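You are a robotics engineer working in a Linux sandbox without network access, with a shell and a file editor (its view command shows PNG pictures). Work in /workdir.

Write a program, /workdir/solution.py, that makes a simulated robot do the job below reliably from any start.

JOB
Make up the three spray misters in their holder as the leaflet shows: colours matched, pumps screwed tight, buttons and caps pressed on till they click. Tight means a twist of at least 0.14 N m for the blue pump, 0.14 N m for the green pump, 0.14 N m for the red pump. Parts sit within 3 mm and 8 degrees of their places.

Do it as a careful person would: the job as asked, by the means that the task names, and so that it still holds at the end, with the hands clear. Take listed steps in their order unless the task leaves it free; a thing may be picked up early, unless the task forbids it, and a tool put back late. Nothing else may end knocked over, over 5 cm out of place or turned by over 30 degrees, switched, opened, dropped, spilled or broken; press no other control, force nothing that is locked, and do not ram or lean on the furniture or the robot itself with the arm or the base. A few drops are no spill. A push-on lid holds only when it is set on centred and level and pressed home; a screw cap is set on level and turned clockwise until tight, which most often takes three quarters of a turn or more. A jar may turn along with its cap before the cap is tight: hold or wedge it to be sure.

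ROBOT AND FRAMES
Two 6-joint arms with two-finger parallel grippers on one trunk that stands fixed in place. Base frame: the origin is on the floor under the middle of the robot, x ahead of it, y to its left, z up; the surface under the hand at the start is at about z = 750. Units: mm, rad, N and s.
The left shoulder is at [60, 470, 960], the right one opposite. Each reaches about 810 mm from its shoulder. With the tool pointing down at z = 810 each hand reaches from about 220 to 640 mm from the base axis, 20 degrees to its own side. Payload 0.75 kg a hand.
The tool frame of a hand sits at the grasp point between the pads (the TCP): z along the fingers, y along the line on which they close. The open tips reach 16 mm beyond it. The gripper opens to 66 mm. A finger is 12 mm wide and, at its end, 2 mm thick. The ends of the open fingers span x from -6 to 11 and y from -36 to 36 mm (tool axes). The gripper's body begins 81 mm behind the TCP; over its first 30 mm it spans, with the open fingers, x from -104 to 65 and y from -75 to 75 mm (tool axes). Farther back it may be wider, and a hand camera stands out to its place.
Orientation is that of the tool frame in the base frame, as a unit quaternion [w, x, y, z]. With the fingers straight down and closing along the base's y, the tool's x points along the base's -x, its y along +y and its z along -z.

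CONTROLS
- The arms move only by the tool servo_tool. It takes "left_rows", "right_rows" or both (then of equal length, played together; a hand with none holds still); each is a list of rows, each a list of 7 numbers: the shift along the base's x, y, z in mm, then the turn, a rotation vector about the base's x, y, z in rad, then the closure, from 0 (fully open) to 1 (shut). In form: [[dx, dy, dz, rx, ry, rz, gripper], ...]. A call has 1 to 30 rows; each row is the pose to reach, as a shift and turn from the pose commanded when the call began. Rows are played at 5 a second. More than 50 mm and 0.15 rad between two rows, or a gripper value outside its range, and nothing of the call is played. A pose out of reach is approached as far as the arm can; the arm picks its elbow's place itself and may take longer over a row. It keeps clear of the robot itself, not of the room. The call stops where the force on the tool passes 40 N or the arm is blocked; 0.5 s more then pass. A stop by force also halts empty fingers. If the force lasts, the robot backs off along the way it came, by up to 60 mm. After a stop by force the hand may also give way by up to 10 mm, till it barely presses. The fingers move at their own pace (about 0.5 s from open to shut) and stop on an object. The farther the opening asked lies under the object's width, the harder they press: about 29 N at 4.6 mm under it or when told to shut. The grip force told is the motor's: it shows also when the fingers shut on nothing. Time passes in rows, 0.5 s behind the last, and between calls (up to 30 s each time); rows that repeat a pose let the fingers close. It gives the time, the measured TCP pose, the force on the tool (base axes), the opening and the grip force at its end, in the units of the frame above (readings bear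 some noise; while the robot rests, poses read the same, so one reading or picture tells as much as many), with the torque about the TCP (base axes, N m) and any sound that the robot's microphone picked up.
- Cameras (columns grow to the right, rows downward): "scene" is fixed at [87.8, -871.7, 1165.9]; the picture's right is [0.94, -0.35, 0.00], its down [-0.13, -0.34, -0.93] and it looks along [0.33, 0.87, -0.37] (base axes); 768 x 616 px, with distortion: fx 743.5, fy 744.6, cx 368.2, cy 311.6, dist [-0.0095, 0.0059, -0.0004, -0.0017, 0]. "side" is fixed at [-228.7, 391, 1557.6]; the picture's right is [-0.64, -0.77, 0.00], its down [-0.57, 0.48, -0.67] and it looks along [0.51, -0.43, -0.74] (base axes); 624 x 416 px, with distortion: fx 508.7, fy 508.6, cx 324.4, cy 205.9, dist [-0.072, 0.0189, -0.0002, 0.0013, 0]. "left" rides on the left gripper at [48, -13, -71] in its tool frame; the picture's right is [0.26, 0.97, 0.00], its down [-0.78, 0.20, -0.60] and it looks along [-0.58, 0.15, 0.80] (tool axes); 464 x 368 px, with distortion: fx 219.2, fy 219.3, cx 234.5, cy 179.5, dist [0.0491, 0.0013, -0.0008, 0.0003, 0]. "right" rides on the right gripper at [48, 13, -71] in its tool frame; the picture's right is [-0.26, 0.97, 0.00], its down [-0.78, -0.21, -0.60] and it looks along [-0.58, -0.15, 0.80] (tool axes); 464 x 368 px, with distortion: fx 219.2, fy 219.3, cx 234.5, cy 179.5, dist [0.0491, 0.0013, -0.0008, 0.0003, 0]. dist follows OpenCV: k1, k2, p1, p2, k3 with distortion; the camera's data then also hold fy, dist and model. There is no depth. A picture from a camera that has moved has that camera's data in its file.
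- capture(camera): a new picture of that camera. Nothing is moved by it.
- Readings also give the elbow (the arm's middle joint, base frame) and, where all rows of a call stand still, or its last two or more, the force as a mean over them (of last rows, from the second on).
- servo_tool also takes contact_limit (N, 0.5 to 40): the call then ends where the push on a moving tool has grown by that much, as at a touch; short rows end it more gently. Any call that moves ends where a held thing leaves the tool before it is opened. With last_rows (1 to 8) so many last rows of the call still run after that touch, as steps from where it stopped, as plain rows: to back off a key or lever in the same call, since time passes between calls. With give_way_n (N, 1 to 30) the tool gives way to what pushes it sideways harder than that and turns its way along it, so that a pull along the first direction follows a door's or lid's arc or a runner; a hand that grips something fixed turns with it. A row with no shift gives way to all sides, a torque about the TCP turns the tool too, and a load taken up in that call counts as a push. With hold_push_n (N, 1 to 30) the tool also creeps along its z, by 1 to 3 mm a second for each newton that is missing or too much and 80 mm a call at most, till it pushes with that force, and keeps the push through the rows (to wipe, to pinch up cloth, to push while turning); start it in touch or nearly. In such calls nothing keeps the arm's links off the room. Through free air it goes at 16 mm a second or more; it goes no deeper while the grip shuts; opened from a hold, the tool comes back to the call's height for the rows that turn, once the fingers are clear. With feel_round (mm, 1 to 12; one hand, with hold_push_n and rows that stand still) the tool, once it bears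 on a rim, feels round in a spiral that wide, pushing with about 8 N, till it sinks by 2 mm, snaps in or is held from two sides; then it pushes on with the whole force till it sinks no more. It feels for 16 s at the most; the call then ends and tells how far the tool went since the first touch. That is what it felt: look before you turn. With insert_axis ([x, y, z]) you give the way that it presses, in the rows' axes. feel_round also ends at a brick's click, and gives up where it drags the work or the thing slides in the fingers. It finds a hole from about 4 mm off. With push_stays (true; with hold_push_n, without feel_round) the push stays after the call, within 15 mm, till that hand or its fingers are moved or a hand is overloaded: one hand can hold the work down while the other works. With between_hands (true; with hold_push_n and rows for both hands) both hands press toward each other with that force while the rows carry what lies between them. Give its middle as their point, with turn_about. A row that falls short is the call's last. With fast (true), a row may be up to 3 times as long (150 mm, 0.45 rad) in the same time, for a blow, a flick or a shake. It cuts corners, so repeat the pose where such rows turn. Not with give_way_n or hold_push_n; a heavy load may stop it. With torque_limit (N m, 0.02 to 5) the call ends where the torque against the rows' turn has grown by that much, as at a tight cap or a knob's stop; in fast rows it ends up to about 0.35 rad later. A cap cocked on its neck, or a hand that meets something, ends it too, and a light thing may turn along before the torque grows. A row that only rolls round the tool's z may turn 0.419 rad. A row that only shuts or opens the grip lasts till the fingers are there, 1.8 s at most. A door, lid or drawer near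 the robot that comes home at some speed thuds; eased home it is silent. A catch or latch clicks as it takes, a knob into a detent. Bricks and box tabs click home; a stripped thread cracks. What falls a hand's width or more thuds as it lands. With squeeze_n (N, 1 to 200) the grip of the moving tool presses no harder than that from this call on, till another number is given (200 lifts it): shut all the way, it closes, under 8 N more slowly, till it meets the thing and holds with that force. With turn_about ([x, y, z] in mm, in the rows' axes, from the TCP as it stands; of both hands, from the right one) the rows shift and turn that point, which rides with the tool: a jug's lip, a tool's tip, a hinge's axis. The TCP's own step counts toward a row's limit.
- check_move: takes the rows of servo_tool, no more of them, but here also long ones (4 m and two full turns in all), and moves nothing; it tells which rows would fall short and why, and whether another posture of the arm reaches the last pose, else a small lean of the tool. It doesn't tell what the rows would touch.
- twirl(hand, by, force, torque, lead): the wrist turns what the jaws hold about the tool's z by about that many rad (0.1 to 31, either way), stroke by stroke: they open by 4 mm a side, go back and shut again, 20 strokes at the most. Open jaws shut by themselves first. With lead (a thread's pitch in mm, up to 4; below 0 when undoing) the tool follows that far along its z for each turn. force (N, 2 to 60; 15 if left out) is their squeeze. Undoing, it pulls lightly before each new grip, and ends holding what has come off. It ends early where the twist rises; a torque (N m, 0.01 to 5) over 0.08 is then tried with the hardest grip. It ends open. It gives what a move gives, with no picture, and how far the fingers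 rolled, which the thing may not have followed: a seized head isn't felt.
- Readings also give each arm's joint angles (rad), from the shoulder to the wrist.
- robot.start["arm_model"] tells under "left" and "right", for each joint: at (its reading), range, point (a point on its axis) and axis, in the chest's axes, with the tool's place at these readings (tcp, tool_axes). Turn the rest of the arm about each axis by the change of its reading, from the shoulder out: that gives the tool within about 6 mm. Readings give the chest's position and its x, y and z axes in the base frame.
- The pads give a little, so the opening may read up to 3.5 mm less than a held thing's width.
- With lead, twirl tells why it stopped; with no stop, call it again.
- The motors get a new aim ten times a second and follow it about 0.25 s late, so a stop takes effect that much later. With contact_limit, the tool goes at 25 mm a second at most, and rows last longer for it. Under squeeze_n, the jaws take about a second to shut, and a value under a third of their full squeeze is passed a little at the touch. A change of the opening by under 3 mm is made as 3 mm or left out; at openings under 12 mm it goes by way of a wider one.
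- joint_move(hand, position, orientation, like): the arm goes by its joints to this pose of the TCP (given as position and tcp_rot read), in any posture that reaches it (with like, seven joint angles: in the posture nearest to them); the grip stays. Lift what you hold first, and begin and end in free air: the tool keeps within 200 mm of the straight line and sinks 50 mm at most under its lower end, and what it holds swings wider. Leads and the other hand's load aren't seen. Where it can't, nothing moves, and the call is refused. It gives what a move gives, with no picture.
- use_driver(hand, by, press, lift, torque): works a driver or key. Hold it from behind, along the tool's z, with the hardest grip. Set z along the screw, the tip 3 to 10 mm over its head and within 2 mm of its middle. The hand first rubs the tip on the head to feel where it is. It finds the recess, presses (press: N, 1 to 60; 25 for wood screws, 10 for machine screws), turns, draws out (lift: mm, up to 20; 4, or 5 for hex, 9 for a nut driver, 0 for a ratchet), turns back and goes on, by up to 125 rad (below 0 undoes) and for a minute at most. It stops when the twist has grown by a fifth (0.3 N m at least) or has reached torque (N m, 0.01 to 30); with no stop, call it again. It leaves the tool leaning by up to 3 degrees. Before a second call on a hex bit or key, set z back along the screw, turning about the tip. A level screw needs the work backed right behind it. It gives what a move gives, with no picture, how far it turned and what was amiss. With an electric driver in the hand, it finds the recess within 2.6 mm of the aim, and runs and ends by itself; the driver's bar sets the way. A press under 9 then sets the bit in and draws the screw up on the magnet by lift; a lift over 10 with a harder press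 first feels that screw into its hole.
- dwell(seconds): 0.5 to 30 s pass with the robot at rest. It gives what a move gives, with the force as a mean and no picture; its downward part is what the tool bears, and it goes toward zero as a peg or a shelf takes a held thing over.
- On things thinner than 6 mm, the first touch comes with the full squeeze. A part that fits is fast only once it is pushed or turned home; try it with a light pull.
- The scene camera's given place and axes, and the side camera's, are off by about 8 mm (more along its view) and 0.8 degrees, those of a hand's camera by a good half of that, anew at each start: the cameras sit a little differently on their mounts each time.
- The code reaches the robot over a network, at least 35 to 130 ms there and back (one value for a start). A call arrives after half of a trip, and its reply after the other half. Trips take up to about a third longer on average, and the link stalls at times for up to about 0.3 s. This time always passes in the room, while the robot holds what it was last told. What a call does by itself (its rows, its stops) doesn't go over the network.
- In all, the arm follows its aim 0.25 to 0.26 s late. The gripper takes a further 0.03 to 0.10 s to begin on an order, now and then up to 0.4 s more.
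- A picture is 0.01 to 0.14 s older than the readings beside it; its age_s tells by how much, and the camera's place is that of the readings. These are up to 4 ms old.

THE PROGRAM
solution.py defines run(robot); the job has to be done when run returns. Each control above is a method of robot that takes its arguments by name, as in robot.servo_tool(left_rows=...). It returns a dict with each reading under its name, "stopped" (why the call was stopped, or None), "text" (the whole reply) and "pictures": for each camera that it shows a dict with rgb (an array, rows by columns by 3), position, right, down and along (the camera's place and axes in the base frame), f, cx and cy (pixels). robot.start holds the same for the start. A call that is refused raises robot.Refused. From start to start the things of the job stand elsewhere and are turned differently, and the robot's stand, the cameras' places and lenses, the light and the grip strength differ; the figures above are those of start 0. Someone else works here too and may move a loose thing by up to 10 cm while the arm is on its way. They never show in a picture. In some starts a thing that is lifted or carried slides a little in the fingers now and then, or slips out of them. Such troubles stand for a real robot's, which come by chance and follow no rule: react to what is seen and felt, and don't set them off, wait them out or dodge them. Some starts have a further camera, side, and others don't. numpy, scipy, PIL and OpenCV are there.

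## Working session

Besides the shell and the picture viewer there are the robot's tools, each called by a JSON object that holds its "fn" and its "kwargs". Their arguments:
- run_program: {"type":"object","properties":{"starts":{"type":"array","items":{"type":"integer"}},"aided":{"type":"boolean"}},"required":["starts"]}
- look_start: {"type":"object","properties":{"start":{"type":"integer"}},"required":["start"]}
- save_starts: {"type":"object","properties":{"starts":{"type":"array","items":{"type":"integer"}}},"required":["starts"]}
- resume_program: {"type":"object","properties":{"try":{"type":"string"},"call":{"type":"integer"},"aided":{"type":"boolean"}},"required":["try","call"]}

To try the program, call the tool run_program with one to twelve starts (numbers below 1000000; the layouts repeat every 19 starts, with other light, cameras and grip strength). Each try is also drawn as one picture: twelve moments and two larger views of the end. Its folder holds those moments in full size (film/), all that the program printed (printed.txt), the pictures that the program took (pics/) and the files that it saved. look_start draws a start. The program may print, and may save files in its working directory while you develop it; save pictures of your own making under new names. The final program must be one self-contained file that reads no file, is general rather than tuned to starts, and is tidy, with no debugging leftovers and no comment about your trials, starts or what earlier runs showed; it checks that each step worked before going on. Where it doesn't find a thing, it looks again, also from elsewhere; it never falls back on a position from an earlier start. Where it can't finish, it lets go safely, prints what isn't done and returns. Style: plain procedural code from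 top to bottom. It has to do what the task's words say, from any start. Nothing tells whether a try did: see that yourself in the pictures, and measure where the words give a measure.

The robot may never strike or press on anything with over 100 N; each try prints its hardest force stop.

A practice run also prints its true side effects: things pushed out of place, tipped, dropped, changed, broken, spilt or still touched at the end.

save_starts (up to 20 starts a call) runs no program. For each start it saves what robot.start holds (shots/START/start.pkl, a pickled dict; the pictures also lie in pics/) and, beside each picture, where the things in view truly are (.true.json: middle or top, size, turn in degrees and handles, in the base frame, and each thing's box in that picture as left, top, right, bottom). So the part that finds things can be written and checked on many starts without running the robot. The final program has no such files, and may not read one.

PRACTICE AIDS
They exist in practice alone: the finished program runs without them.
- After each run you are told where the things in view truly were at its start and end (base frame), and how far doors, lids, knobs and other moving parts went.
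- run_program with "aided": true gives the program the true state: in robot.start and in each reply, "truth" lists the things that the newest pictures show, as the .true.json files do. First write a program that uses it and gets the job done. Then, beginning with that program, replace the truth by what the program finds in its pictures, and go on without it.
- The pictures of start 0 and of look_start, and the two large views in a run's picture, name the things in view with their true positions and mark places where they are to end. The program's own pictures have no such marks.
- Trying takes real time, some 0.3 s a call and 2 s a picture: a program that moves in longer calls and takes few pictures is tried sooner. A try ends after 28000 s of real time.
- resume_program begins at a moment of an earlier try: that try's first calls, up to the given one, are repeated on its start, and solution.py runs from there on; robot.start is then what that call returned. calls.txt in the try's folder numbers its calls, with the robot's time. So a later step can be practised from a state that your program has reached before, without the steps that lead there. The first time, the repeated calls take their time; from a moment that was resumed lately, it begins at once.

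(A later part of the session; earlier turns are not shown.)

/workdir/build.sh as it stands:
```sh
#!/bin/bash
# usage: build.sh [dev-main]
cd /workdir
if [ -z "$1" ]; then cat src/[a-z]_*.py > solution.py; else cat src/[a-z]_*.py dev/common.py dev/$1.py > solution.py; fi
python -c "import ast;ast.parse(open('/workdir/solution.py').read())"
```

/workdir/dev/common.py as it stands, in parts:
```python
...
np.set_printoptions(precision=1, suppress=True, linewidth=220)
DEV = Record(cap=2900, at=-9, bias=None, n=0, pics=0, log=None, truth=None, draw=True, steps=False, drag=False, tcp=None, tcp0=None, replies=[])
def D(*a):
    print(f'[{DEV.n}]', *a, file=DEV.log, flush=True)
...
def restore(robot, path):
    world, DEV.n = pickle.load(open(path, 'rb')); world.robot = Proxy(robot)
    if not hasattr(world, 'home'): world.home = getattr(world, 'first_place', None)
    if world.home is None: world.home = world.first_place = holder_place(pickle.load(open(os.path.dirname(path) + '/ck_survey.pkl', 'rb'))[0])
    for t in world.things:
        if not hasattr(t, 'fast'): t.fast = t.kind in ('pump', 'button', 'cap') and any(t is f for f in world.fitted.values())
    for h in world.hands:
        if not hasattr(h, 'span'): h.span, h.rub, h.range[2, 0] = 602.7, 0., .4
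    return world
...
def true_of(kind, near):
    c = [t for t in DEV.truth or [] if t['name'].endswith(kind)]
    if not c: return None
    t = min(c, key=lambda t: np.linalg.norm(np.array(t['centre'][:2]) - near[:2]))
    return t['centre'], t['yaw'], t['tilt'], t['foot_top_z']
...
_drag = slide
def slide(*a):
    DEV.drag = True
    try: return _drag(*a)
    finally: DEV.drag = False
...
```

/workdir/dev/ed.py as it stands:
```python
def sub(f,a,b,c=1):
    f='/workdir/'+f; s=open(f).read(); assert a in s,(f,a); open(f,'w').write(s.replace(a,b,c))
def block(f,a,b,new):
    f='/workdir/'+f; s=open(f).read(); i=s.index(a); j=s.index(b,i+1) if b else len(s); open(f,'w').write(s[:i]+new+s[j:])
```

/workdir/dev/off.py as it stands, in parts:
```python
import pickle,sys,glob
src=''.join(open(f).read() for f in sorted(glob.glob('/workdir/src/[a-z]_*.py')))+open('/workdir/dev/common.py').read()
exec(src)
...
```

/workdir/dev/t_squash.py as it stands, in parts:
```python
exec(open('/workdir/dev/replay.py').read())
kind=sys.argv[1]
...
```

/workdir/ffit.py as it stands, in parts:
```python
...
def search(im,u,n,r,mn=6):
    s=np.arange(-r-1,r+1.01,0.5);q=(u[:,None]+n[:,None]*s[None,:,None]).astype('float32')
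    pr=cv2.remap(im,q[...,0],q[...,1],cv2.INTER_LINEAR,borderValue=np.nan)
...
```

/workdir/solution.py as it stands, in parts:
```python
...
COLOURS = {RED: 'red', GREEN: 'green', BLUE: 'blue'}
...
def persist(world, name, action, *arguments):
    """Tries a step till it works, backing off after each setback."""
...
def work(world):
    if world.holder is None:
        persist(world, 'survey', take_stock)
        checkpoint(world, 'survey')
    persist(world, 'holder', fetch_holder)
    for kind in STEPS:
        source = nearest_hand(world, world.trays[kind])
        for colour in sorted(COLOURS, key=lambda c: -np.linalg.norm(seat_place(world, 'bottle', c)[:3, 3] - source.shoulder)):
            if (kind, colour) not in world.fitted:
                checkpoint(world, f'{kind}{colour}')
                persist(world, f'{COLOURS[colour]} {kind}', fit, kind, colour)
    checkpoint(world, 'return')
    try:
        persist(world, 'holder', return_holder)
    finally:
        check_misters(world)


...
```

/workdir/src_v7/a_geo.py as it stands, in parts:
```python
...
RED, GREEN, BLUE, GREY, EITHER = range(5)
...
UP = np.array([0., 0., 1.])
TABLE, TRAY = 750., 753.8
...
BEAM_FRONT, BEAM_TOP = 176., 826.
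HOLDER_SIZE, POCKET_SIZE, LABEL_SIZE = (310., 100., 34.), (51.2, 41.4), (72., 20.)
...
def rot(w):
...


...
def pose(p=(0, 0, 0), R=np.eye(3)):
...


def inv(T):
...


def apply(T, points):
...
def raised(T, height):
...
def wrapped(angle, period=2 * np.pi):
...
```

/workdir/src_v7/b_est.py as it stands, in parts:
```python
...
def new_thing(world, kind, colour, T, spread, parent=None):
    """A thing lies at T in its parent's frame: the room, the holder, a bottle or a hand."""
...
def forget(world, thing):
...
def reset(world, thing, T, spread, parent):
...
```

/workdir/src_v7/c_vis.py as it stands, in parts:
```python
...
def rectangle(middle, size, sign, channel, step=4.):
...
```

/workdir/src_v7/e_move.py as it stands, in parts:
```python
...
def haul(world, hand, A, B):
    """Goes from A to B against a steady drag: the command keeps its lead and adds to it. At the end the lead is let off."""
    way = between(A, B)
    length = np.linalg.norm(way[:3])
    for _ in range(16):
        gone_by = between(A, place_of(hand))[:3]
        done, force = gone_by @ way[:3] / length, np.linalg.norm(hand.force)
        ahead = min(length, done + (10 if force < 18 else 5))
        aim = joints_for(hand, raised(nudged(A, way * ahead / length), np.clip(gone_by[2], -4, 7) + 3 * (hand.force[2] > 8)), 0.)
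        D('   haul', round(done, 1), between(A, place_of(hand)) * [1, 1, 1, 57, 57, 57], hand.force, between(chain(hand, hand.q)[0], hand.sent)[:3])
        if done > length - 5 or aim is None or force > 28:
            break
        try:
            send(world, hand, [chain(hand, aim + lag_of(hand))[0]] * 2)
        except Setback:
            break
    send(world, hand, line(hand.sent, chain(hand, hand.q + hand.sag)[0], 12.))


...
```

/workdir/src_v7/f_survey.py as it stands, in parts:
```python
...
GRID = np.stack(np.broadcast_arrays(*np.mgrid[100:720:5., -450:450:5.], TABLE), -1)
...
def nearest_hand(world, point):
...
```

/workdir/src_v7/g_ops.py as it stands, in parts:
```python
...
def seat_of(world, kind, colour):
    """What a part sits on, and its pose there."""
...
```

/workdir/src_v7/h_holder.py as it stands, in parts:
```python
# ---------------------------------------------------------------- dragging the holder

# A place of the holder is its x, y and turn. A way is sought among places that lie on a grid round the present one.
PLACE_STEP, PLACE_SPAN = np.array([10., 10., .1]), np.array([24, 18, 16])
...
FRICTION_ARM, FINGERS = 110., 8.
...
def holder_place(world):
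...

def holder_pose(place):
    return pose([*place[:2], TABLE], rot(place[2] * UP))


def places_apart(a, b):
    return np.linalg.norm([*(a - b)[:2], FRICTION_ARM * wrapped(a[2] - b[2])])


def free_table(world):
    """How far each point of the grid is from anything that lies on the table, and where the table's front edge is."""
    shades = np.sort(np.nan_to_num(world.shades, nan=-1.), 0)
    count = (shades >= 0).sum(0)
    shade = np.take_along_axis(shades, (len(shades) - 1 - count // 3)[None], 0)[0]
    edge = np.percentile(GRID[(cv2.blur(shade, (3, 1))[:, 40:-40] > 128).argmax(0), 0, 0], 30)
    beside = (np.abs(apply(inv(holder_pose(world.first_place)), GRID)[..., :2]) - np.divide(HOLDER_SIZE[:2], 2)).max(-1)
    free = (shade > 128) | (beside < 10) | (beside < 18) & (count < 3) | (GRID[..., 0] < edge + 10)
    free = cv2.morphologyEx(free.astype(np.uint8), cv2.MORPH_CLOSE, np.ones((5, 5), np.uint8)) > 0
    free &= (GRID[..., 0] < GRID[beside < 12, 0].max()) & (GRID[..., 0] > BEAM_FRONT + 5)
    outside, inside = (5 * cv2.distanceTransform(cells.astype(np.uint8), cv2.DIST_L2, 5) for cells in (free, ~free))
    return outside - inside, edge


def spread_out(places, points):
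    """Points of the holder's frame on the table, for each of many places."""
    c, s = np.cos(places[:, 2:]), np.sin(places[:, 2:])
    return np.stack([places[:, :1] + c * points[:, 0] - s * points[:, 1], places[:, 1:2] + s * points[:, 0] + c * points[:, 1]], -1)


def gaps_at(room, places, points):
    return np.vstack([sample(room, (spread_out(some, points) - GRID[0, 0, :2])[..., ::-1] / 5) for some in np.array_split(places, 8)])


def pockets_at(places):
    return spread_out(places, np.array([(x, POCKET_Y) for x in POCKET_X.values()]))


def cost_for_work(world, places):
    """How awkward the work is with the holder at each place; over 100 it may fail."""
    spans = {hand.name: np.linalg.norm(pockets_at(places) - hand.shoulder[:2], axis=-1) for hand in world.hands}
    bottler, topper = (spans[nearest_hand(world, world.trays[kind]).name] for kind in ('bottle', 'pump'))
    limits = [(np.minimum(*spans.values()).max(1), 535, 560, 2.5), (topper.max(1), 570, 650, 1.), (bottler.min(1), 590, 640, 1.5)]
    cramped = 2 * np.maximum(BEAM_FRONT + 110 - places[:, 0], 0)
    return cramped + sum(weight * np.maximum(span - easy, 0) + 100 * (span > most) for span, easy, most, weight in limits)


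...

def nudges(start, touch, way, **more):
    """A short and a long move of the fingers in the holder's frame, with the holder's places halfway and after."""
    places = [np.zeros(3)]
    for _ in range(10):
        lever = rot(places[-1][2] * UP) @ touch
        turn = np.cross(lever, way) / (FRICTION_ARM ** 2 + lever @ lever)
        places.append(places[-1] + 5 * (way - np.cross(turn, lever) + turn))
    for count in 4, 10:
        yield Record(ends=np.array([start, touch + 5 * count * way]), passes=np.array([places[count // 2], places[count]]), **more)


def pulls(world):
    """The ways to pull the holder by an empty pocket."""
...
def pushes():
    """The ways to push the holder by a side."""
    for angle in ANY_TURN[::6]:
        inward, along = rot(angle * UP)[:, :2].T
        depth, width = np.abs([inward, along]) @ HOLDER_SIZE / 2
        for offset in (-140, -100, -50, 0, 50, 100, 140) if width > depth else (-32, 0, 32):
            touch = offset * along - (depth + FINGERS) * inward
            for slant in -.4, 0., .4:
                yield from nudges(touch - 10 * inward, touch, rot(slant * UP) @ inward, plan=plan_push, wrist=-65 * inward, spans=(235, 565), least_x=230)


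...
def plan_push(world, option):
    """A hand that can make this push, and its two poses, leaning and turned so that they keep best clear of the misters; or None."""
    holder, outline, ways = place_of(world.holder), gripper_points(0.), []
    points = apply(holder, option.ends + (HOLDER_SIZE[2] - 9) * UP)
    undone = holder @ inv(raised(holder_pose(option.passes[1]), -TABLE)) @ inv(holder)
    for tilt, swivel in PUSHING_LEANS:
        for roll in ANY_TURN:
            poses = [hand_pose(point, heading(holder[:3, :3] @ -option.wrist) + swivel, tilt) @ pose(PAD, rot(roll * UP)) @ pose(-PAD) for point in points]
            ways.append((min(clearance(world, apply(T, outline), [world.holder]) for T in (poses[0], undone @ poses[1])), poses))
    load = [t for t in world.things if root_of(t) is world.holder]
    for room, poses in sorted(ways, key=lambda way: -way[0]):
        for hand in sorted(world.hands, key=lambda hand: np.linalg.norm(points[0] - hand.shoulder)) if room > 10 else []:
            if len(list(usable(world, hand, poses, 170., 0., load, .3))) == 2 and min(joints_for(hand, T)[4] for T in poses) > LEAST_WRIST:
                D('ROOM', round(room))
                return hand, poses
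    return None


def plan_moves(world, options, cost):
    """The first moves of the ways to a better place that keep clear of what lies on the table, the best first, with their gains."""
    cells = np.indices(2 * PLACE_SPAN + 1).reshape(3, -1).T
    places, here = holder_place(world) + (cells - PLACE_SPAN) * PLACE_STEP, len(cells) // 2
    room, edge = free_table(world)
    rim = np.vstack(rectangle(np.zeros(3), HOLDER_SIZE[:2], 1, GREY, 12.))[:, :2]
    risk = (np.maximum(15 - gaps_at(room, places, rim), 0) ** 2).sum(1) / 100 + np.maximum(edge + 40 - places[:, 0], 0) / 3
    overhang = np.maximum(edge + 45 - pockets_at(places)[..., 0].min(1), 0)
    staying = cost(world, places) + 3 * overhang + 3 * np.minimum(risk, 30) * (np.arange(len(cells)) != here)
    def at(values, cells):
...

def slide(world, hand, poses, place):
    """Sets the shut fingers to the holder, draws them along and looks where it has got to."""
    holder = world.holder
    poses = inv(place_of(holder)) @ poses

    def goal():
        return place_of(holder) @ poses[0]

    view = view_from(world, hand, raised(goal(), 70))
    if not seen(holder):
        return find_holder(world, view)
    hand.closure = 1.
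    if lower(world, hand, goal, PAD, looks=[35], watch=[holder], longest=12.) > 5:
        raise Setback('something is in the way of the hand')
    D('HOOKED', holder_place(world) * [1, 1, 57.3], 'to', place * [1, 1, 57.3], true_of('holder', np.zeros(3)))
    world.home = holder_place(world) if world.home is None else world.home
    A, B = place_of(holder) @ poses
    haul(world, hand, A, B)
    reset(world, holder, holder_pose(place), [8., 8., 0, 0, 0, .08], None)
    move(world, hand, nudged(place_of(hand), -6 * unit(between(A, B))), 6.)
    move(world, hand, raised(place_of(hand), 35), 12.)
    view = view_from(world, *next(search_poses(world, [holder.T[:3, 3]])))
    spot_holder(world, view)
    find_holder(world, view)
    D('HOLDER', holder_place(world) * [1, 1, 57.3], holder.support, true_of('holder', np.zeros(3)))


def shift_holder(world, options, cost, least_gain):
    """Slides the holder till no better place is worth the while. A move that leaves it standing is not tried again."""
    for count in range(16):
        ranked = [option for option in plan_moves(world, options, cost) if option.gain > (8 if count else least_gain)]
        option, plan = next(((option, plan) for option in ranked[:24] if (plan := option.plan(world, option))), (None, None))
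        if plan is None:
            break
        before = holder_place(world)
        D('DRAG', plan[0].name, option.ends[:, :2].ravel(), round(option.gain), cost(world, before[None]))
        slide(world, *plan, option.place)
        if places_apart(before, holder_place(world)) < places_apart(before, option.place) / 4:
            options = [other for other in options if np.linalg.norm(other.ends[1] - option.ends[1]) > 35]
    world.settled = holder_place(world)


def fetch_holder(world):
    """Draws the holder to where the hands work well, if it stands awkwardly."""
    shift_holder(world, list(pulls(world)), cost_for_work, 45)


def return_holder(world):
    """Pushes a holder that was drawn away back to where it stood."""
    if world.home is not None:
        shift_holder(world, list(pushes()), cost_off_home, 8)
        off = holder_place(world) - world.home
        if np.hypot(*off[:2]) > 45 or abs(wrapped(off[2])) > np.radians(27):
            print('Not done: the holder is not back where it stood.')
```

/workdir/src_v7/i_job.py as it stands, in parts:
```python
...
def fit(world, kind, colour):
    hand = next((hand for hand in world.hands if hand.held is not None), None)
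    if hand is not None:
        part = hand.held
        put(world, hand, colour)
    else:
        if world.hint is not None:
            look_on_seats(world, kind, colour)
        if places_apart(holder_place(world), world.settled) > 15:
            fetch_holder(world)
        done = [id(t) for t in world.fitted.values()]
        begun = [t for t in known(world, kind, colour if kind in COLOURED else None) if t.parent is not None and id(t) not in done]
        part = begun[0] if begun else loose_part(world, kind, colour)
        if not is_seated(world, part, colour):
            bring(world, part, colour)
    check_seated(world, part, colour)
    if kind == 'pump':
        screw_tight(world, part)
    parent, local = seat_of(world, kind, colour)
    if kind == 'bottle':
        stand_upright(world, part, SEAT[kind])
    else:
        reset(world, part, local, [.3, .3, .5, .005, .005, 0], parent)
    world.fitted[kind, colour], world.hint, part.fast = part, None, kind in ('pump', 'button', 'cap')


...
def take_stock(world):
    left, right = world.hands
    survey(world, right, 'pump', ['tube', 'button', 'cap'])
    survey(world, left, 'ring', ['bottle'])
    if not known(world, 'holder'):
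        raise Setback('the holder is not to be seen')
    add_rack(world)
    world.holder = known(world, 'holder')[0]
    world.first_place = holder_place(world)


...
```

View /workdir/v/maps.png

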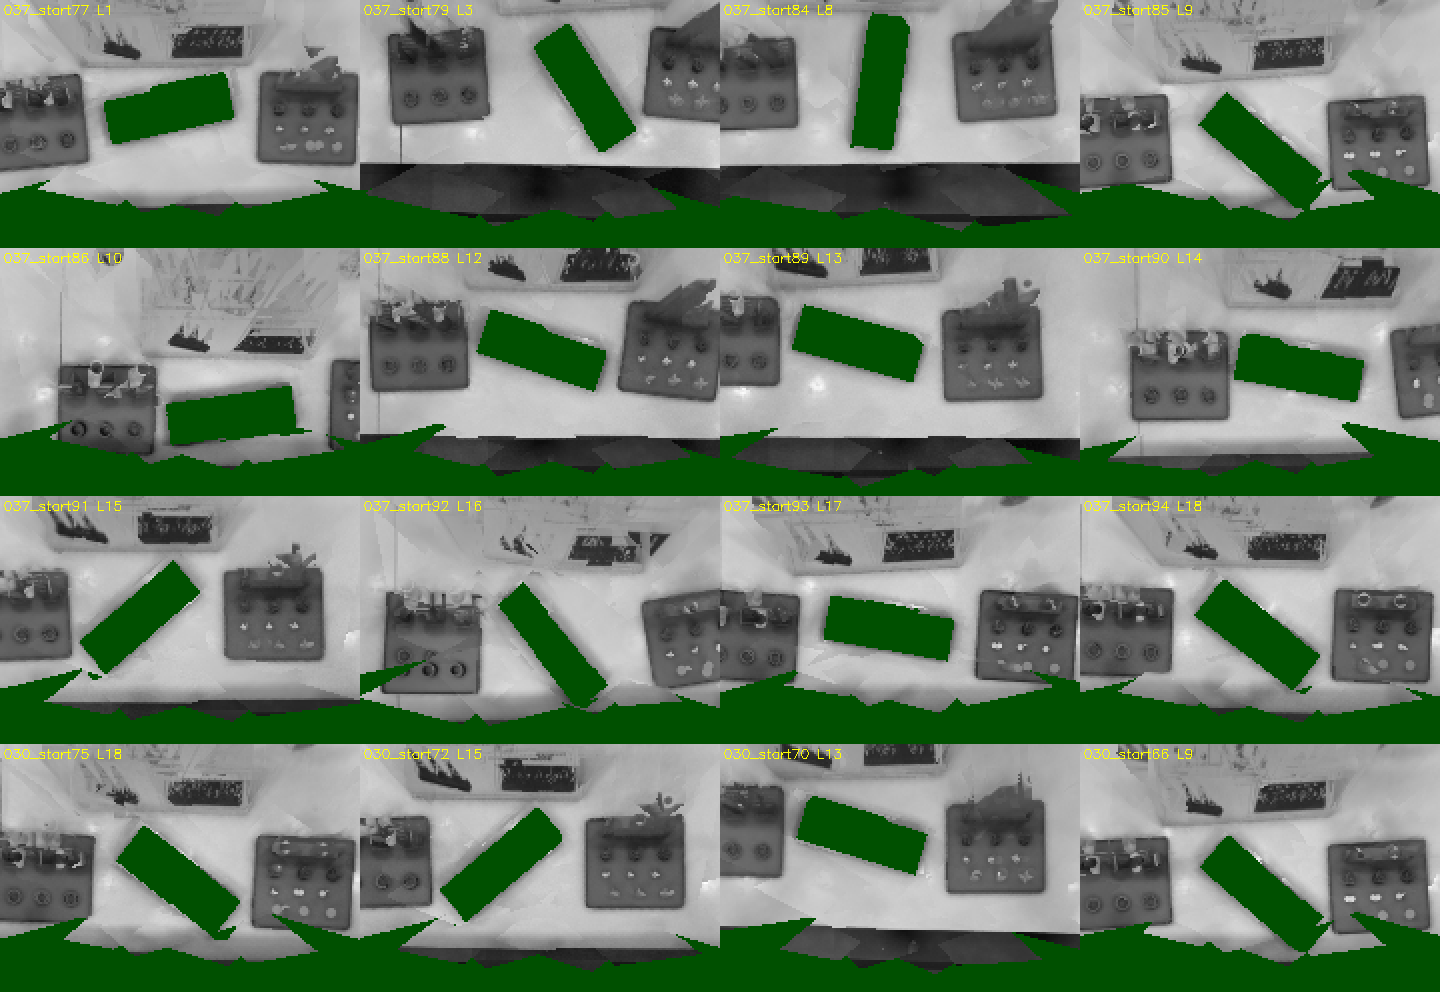

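```bash
cd /workdir; cat > /tmp/e.py <<'E'
import sys; sys.path.insert(0,'/workdir/dev')
from ed import *
f='src/h_holder.py'
sub(f,'dragging the holder','sliding the holder')
sub(f,'A way is sought among places that lie on a grid round the present one.','The search for a way keeps one place in each cell of a grid round the present one.')
block(f,'def free_table','def spread_out','''def free_table(world):
    """How far each point of the grid is from anything that lies on the table, and between which x the table is free.

    The robot's beam throws a shadow on the table's front, and the leaflet stands behind the holder's first place.
    """
    shades = np.sort(np.nan_to_num(world.shades, nan=-1.), 0)
    count, x = (shades >= 0).sum(0), GRID[..., 0]
    shade = np.take_along_axis(shades, (len(shades) - 1 - count // 3)[None], 0)[0]
    beside = (np.abs(apply(inv(holder_pose(world.home)), GRID)[..., :2]) - np.divide(HOLDER_SIZE[:2], 2)).max(-1)
    edge = min(np.percentile(x[(cv2.blur(shade, (3, 1))[:, 40:-40] > 128).argmax(0), 0], 30), x[beside < 0].min() + 10)
    back = x[beside < 12].max()
    free = (shade > 128) | (beside < 10) | (beside < 18) & (count < 3) | (x < max(edge + 10, BEAM_FRONT + 60))
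    free = (cv2.morphologyEx(free.astype(np.uint8), cv2.MORPH_CLOSE, np.ones((5, 5), np.uint8)) > 0) & (x > BEAM_FRONT + 5) & (x < back)
    outside, inside = (5 * cv2.distanceTransform(cells.astype(np.uint8), cv2.DIST_L2, 5) for cells in (free, ~free))
    return outside - inside, edge, back


''')
block(f,'def gaps_at','def pockets_at','''def gaps_at(room, points):
    return map_coordinates(room, np.moveaxis(points - GRID[0, 0, :2], -1, 0) / 5, order=1, mode='nearest')


''')
block(f,'def cost_for_work','def nudges','''def off_home(world, places):
    """How far each place is from where the holder stood, and how much it is turned."""
    off = places - world.home
    return np.hypot(off[..., 0], off[..., 1]), np.abs(wrapped(off[..., 2]))


def cost_for_work(world, places):
    """How awkward the work and the way back are with the holder at each place. Past the most that a hand reaches it may fail."""
    spans = {hand.name: np.linalg.norm(pockets_at(places) - hand.shoulder[:2], axis=-1) for hand in world.hands}
    bottler, topper = (spans[nearest_hand(world, world.trays[kind]).name] for kind in ('bottle', 'pump'))
    limits = [(np.minimum(*spans.values()).max(1), 535, 560, 2.5), (topper.max(1), 580, 645, 1.), (bottler.min(1), 590, 640, 1.5)]
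    shift, turn = off_home(world, places)
    cost = 2 * np.maximum(BEAM_FRONT + 120 - places[:, 0], 0) + .4 * np.maximum(shift - 30, 0) + 120 * np.maximum(turn - .3, 0)
    return cost + sum(weight * np.maximum(span - easy, 0) + np.clip(15 * (span - most + 8), 0, 200) for span, easy, most, weight in limits)


def cost_off_home(world, places):
    shift, turn = off_home(world, places)
    return 2 * np.maximum(shift - 20, 0) + 2 * FRICTION_ARM * np.maximum(turn - .17, 0)


''')
sub(f,'least_x=230','least_x=240')
sub(f,'for T in (poses[0], undone @ poses[1])','for T in (pose([-8, 0, -8]) @ poses[0], undone @ poses[1])')
block(f,'def plan_moves','def slide','''def risk_map(world, places, room, edge):
    """How near the holder comes at each place to what lies on the table, and to the table's edge."""
    rim = np.vstack(rectangle(np.zeros(3), HOLDER_SIZE[:2], 1, GREY, 12.))[:, :2]
    near = [(np.maximum(15 - gaps_at(room, spread_out(some, rim)), 0) ** 2).sum(1) / 100 for some in np.array_split(places, 60)]
    return (np.concatenate(near) + np.maximum(edge + 40 - places[:, 0], 0) / 3).reshape(2 * PLACE_SPAN + 1)


def effort_of(world, option, places, room, back):
    """What it takes to make a move from each place; no end of effort where the hand has no room or no reach."""
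    fingers, wrists = spread_out(places, option.ends), spread_out(places, option.ends + option.wrist)
    spans = np.array([np.linalg.norm(wrists - hand.shoulder[:2], axis=-1) for hand in world.hands])
    span = np.where(spans.min(2) < option.spans[0], np.inf, spans.max(2)).min(0)
    blocked = (span > option.spans[1]) | ((gaps_at(room, fingers) < 3) | (fingers[..., 0] < option.least_x) | (wrists[..., 0] > back - 30)).any(1)
    return np.where(blocked, np.inf, 5 + .03 * np.linalg.norm(option.ends[1] - option.ends[0]) + .1 * np.maximum(span - 590, 0))


def plan_moves(world, options, cost):
    """The first moves of the ways to a better place that keep clear of what lies on the table, the best first, with their gains."""
    def risk_at(spots):
        return map_coordinates(risks, ((spots - corner) / PLACE_STEP).T, order=1, cval=1e3)

    def staying(spots):
        return cost(world, spots) + 3 * np.maximum(edge + 45 - pockets_at(spots)[..., 0].min(1), 0)

    corner, (room, edge, back) = holder_place(world) - PLACE_SPAN * PLACE_STEP, free_table(world)
    places = corner + np.indices(2 * PLACE_SPAN + 1).reshape(3, -1).T * PLACE_STEP
    risks, fresh = risk_map(world, places, room, edge), np.array([len(places) // 2])
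    efforts, firsts, totals = np.full(len(places), np.inf), np.full(len(places), -1), np.full(len(options), np.inf)
    efforts[fresh], present = 0., staying(places[fresh])[0]
    while len(fresh):
        before, starts, first = efforts.copy(), places[fresh], firsts[fresh]
        allowed = risk_at(starts) + 4
        for number, option in enumerate(options):
            halfway, after = np.dstack([spread_out(starts, option.passes), starts[:, 2:] + option.passes[:, 2]]).swapaxes(0, 1)
            passed = np.array([risk_at(halfway), risk_at(after)])
            effort = before[fresh] + effort_of(world, option, starts, room, back) + 2 * passed.sum(0)
            cells = np.ravel_multi_index(np.round((after - corner) / PLACE_STEP).astype(int).T, risks.shape, mode='clip')
            better = (passed.max(0) < allowed) & (effort < efforts[cells] - 1)
            cells = cells[better]
            efforts[cells], places[cells], firsts[cells] = effort[better], after[better], np.where(first < 0, number, first)[better]
        fresh = np.flatnonzero(efforts < before)
        np.minimum.at(totals, firsts[fresh], efforts[fresh] + staying(places[fresh]) + 3 * np.minimum(risk_at(places[fresh]), 30))
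        fresh = fresh[efforts[fresh] < min(present, totals.min() + 15)]
    return [(present - totals[number], options[number]) for number in np.argsort(totals)]


''')
sub(f,'''def slide(world, hand, poses, place):''','''def slide(world, hand, poses, passed):''')
sub(f,'''    D('HOOKED', holder_place(world) * [1, 1, 57.3], 'to', place * [1, 1, 57.3], true_of('holder', np.zeros(3)))
    world.home = holder_place(world) if world.home is None else world.home
''','''    D('HOOKED', holder_place(world) * [1, 1, 57.3], 'by', passed * [1, 1, 57.3], true_of('holder', np.zeros(3)))
''')
sub(f,'reset(world, holder, holder_pose(place), [8., 8., 0, 0, 0, .08], None)','reset(world, holder, holder.T @ shift_of(passed), [8., 8., 0, 0, 0, .08], None)')
sub(f,'''def holder_pose(place):
    return pose([*place[:2], TABLE], rot(place[2] * UP))
''','''def shift_of(place):
    return pose([*place[:2], 0], rot(place[2] * UP))
''')
sub(f,'apply(inv(holder_pose(world.home)), GRID)','apply(inv(shift_of(world.home)), GRID)')
sub(f,'inv(raised(holder_pose(option.passes[1]), -TABLE))','inv(shift_of(option.passes[1]))')
block(f,'def shift_holder',None,'''def shift_holder(world, options, cost, least_gain):
    """Slides the holder till no better place is worth the while. A move that leaves it standing is not tried again."""
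    for count in range(16):
        ranked = [option for gain, option in plan_moves(world, options, cost) if gain > (8 if count else least_gain)]
        option, plan = next(((option, plan) for option in ranked[:24] if (plan := option.plan(world, option))), (None, None))
        if plan is None:
            break
        before = holder_place(world)
        D('DRAG', plan[0].name, option.ends[:, :2].ravel(), ranked.index(option) if option is not ranked[0] and 0 else '', cost(world, before[None]))
        slide(world, *plan, option.passes[1])
        if size_of(holder_place(world) - before) < size_of(option.passes[1]) / 4:
            options = [other for other in options if np.linalg.norm(other.ends[1] - option.ends[1]) > 35]
    world.settled = holder_place(world)


def fetch_holder(world):
    """Draws the holder to where the hands work well, if it stands awkwardly."""
    shift_holder(world, list(pulls(world)), cost_for_work, 30)


def return_holder(world):
    """Pushes a holder that was drawn away back to where it stood."""
    shift_holder(world, list(pushes()), cost_off_home, 22)
    shift, turn = off_home(world, holder_place(world))
    if shift > 45 or turn > np.radians(27):
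        print('Not done: the holder is not back where it stood.')
''')
sub(f,"ranked.index(option) if option is not ranked[0] and 0 else '', ","[o is option for o in ranked].index(True), ")
block(f,'def places_apart','def free_table','''def size_of(shift):
    return np.linalg.norm([*shift[:2], FRICTION_ARM * wrapped(shift[2])])


''')
sub('src/i_job.py','places_apart(holder_place(world), world.settled)','size_of(holder_place(world) - world.settled)')
sub('src/i_job.py','world.first_place = holder_place(world)','world.home = holder_place(world)')
sub('src/e_move.py','''        except Setback:
            break
''','''        except (Setback, world.robot.Refused):
            break
''')
sub('dev/common.py',"    if not hasattr(world, 'home'): world.home = getattr(world, 'first_place', None)\n","    if hasattr(world, 'first_place'): world.home = world.first_place\n    elif not hasattr(world, 'home'): world.home = None\n")
E
python /tmp/e.py; ./build.sh full
cat > dev/simboth.py <<'E'
import sys, glob, os, pickle, time, resource
sys.path.insert(0, '/workdir')
import numpy as np, solution as S
np.set_printoptions(precision=0)
ranks=[]
S.D = lambda *a: ranks.append(a[3]) if a[0]=='DRAG' else None
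seed = int(os.environ.get('SEED', 0))
for d in sys.argv[1:]:
    rng = np.random.default_rng(seed); ranks.clear()
    w = S.restore(S.Record(start=None, Refused=None), f'/workdir/runs/{d}/ck_survey.pkl')
    w.home = S.holder_place(w)
    out = []
    def slide(world, hand, poses, passed):
        world.holder.T = world.holder.T @ S.shift_of(passed*rng.uniform(.75,1.05) + rng.normal(size=3) * [3, 3, .025]); out.append(hand.name[0])
        if os.environ.get('V'): print('    ',hand.name,passed*[1,1,57.3],S.holder_place(world)*[1,1,57.3])
    S.slide = slide
    t = time.time(); c0 = S.cost_for_work(w, w.home[None])[0]
    S.fetch_holder(w); n = ''.join(out); out.clear(); mid = S.holder_place(w)
    spans = np.array([np.linalg.norm(S.pockets_at(mid[None])[0] - h.shoulder[:2], axis=-1) for h in w.hands])
    for t_ in list(w.things):
        if t_.kind in S.DRUMS: S.forget(w, t_)
    for c in S.COLOURS:
        for kind in S.STEPS:
            parent, local = S.seat_of(w, kind, c)
            w.fitted[kind, c] = S.new_thing(w, kind, c, local, np.zeros(6), parent)
    if not os.environ.get('NOBACK'): S.return_holder(w)
    off = S.holder_place(w) - w.home
    print('L%d'%(int(d.split('start')[1]) % 19), d[9:], w.home * [1, 1, 57.3], round(c0), n, mid * [1, 1, 57.3], 'c', round(S.cost_for_work(w, mid[None])[0]), 'near', round(spans.min(0).max()), 'R', round(spans[1].max()), 'L',round(spans[0].min()), '|', ''.join(out), 'off', round(np.hypot(*off[:2])), round(S.wrapped(off[2]) * 57.3), 'rk',max(ranks+[0]),'t', round(time.time() - t), flush=True)
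print('MB',resource.getrusage(0).ru_maxrss//1024)
E
python - <<'E'
import glob,os
best={}
for f in sorted(glob.glob('runs/*/ck_survey.pkl')):
    d=f.split('/')[1]; best[int(d.split('start')[1])%19]=d
open('/tmp/dirs','w').write(' '.join(best[k] for k in sorted(best)))
E
cat > dev/simall.sh <<'E'
cd /workdir; set -- $(cat /tmp/dirs); (OMP_NUM_THREADS=1 python dev/simboth.py ${@:1:10} > /tmp/s1 2>&1 &  OMP_NUM_THREADS=1 python dev/simboth.py ${@:11} > /tmp/s2 2>&1; wait); cat /tmp/s1 /tmp/s2
E
bash dev/simall.sh
```

```text
L0 57 [339. -29. -71.] 13  [339. -29. -71.] c 13 near 526 R 593 L 475 |  off 0 0 rk 0 t 1
L1 77 [440.  25. 102.] 629 lll [371. -30. 122.] c 29 near 534 R 581 L 489 | rr off 13 -3 rk 0 t 5
L2 59 [421. -34. 124.] 230 l [394. -45. 136.] c 1 near 535 R 555 L 518 |  off 29 12 rk 0 t 1
L3 79 [ 490. -112.   34.] 1185 rrrrr [ 362. -139.   86.] c 118 near 527 R 527 L 593 | lrlrrr off 10 10 rk 0 t 18
L4 61 [391. -30. 150.] 280 r [364. -42. 138.] c 0 near 520 R 541 L 502 |  off 30 -12 rk 0 t 1
L5 43 [ 336.  -63. -127.] 298 l [ 308.  -66. -116.] c 5 near 537 R 574 L 537 |  off 29 11 rk 0 t 1
L6 63 [ 401.  -64. -101.] 326 lr [364. -72. -87.] c 10 near 536 R 584 L 536 | r off 12 9 rk 0 t 2
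L7 64 [ 458. -118.  -85.] 439 rr [ 397. -131.  -73.] c 20 near 536 R 536 L 592 | r off 26 5 rk 0 t 3
L8 84 [498.  47.  -8.] 948 lllllrrllrr [352. -66. -89.] c 201 near 527 R 584 L 527 | rrrrrrlrl off 11 -6 rk 0 t 38
L9 85 [ 343.   -4. -130.] 196 l [ 331.  -13. -128.] c 50 near 530 R 630 L 527 |  off 16 3 rk 0 t 1
MB 94
L10 86 [ 297. -131.  -82.] 0  [ 297. -131.  -82.] c 0 near 495 R 495 L 551 |  off 0 0 rk 0 t 1
L11 68 [376. -65. -95.] 52 l [352. -71. -83.] c 0 near 525 R 574 L 525 |  off 25 12 rk 0 t 1
L12 88 [457.  -9.  72.] 698 rrr [333. -67.  70.] c 46 near 535 R 583 L 535 | rrr off 20 7 rk 0 t 7
L13 89 [ 473.  102. -106.] 806 lrrlllr [ 327.   -5. -118.] c 121 near 537 R 637 L 503 | rrrll off 20 0 rk 0 t 15
L14 90 [ 413. -101. -101.] 401 rr [ 361. -129.  -87.] c 11 near 534 R 534 L 583 | r off 15 9 rk 0 t 2
L15 91 [415.  97. 131.] 720 lrl [324.  47. 127.] c 86 near 539 R 627 L 400 | rl off 13 1 rk 3 t 6
L16 92 [ 354.  -34. -143.] 364 rrl [ 327.  -47. -118.] c 37 near 535 R 600 L 535 | rl off 8 10 rk 0 t 4
L17 93 [ 384.   25. -100.] 379 ll [324. -20. -87.] c 48 near 524 R 610 L 471 | rl off 19 6 rk 0 t 3
L18 94 [ 364.    4. -127.] 488 ll [ 337.  -13. -126.] c 55 near 534 R 634 L 530 |  off 32 1 rk 0 t 2
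MB 94
```

```bash
cd /workdir; for s in 1 2 3; do SEED=$s bash dev/simall.sh | grep -v "^L0\|^L10\|MB" | sed 's/\[[^]]*\]//' | awk '{$1=$1};1' | cut -c1-120; done
```

```text
L1 77 629 lllr [358. -18. 121.] c 42 near 537 R 587 L 472 | rll off 16 0 rk 4 t 8
L2 59 230 l [394. -42. 133.] c 8 near 538 R 563 L 514 | off 28 9 rk 0 t 1
L3 79 1185 rrrrrr [ 362. -139. 85.] c 117 near 528 R 528 L 594 | lrrrr off 19 9 rk 0 t 17
L4 61 280 r [363. -39. 137.] c 0 near 522 R 545 L 498 | r off 18 -9 rk 0 t 2
L5 43 298 l [ 306. -68. -118.] c 16 near 541 R 572 L 541 | off 30 9 rk 0 t 1
L6 63 326 ll [355. -59. -82.] c 14 near 516 R 585 L 516 | l off 19 8 rk 0 t 2
L7 64 439 rrr [ 390. -133. -72.] c 16 near 530 R 530 L 590 | rrr off 14 0 rk 0 t 5
L8 84 948 llllllrllll [356. -55. -94.] c 221 near 524 R 600 L 524 | rrrrlrrrl off 19 -11 rk 1 t 36
L9 85 196 l [ 329. -14. -130.] c 47 near 531 R 627 L 531 | off 18 1 rk 0 t 1
L11 68 52 l [352. -74. -85.] c 0 near 529 R 575 L 529 | off 26 10 rk 0 t 1
L12 88 698 rrrr [337. -59. 72.] c 51 near 528 R 592 L 528 | rrr off 20 5 rk 0 t 8
L13 89 806 lrllll [ 338. -11. -119.] c 125 near 537 R 637 L 516 | rrlrl off 7 0 rk 0 t 13
L14 90 401 rr [ 360. -130. -92.] c 16 near 537 R 537 L 587 | r off 21 5 rk 0 t 2
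L15 91 720 lrlr [327. 54. 127.] c 110 near 547 R 633 L 396 | rl off 24 11 rk 0 t 6
L16 92 364 rrl [ 319. -49. -120.] c 33 near 537 R 594 L 537 | l off 23 12 rk 0 t 3
L17 93 379 ll [322. -18. -92.] c 53 near 525 R 615 L 472 | rr off 26 8 rk 0 t 3
L18 94 488 ll [ 333. -9. -129.] c 56 near 535 R 634 L 528 | off 34 -2 rk 0 t 2
L1 77 629 lll [370. -25. 122.] c 39 near 538 R 585 L 484 | rl off 19 -4 rk 0 t 5
L2 59 230 ll [397. -52. 136.] c 0 near 533 R 550 L 526 | r off 11 3 rk 1 t 2
L3 79 1185 rrrrrrrr [ 366. -141. 82.] c 120 near 532 R 532 L 601 | rrrr off 10 8 rk 0 t 20
L4 61 280 r [369. -38. 136.] c 0 near 526 R 550 L 500 | off 23 -14 rk 0 t 1
L5 43 298 l [ 310. -63. -121.] c 21 near 543 R 578 L 543 | off 27 6 rk 0 t 1
L6 63 326 lrl [374. -75. -83.] c 18 near 541 R 582 L 541 | l off 14 7 rk 0 t 2
L7 64 439 rrr [ 393. -135. -76.] c 23 near 535 R 535 L 596 | rr off 17 -6 rk 0 t 4
L8 84 948 llllllrlrrrl [345. -73. -89.] c 199 near 528 R 574 L 528 | rrrrrrrrll off 19 -10 rk 0 t 38
L9 85 196 l [ 331. -9. -132.] c 52 near 534 R 632 L 531 | off 14 -1 rk 0 t 1
L11 68 52 l [352. -69. -88.] c 1 near 528 R 581 L 528 | off 24 7 rk 0 t 1
L12 88 698 rrrr [327. -60. 72.] c 49 near 524 R 585 L 524 | rrlr off 17 6 rk 1 t 8
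L13 89 806 llllll [ 325. -3. -116.] c 125 near 537 R 637 L 497 | rrrll off 12 4 rk 0 t 13
L14 90 401 rr [ 357. -135. -92.] c 15 near 531 R 531 L 590 | r off 26 5 rk 0 t 2
L15 91 720 lll [327. 48. 128.] c 95 near 542 R 627 L 401 | rl off 18 -1 rk 1 t 6
L16 92 364 rrl [ 325. -46. -125.] c 47 near 545 R 600 L 545 | l off 17 6 rk 0 t 3
L17 93 379 ll [322. -25. -94.] c 49 near 519 R 609 L 480 | rr off 14 9 rk 2 t 4
L18 94 488 lrr [ 329. -17. -128.] c 51 near 530 R 626 L 530 | r off 14 6 rk 0 t 3
L1 77 629 lllr [370. -28. 119.] c 29 near 535 R 586 L 487 | rr off 26 3 rk 0 t 5
L2 59 230 l [403. -49. 133.] c 8 near 538 R 561 L 525 | off 24 9 rk 0 t 1
L3 79 1185 rrrrrrrrr [ 358. -131. 90.] c 123 near 527 R 527 L 581 | lrrrr off 19 8 rk 0 t 23
L4 61 280 r [375. -43. 139.] c 0 near 528 R 542 L 509 | off 21 -10 rk 0 t 1
L5 43 298 ll [ 303. -55. -115.] c 3 near 524 R 581 L 524 | l off 26 9 rk 0 t 2
L6 63 326 ll [355. -56. -83.] c 16 near 514 R 589 L 514 | l off 26 9 rk 0 t 2
L7 64 439 rrrr [ 390. -129. -69.] c 16 near 529 R 529 L 585 | rr off 22 -3 rk 0 t 4
L8 84 948 llllllrrrr [354. -61. -95.] c 220 near 530 R 594 L 530 | rrrlrrrlrl off 21 -11 rk 0 t 35
L9 85 196 ll [ 321. -9. -127.] c 49 near 529 R 629 L 517 | off 23 3 rk 0 t 2
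L11 68 52 l [357. -63. -86.] c 7 near 523 R 587 L 523 | off 20 9 rk 0 t 1
L12 88 698 rrrr [331. -56. 73.] c 52 near 521 R 590 L 521 | rrrl off 25 0 rk 0 t 8
L13 89 806 lllrlr [ 327. -9. -118.] c 114 near 533 R 633 L 506 | rrrll off 21 -7 rk 0 t 13
L14 90 401 rrr [ 357. -140. -90.] c 20 near 526 R 526 L 593 | rr off 15 9 rk 0 t 3
L15 91 720 lllr [323. 54. 123.] c 112 near 539 R 638 L 393 | rll off 25 0 rk 2 t 8
L16 92 364 rrl [ 305. -67. -119.] c 40 near 541 R 572 L 541 | lr off 13 11 rk 0 t 4
L17 93 379 ll [329. -10. -94.] c 61 near 535 R 626 L 472 | rr off 20 3 rk 0 t 3
L18 94 488 llr [ 331. -22. -128.] c 50 near 536 R 622 L 536 | r off 20 0 rk 0 t 3
```

```bash
cd /workdir; cat > strip.py <<'E'
"""Joins src/ into the final solution.py without the development calls."""
import glob, re, ast, sys
text = ''.join(open(f).read() for f in sorted(glob.glob('/workdir/src/[a-z]_*.py')))
text = re.sub(r'^ +(D|trace|checkpoint)\(.*\n', '', text, flags=re.M)
for old, new in [("""    if world.holder is None:
        persist(world, 'survey', take_stock)
""", """    persist(world, 'survey', take_stock)
"""), ("""            if (kind, colour) not in world.fitted:
                persist(world, f'{COLOURS[colour]} {kind}', fit, kind, colour)
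""", """            persist(world, f'{COLOURS[colour]} {kind}', fit, kind, colour)
""")]:
    assert text.count(old) == 1, old
    text = text.replace(old, new)
text = text.rstrip() + '\n'
ast.parse(text)
assert not re.search(r'\b(D|trace|gate|checkpoint|nm|true_of|extra|open)\(', text)
open(sys.argv[1] if len(sys.argv) > 1 else '/workdir/solution.py', 'w').write(text)
E
python strip.py /tmp/final.py; wc /tmp/final.py; python -m pyflakes /tmp/final.py 2>&1 | head; sed -i 's/draw=True/draw=False/' dev/common.py; ./build.sh full; rm -rf src_v8; cp -r src src_v8
```

```text
 1828 11481 85867 /tmp/final.py
python3.13: No module named pyflakes
```

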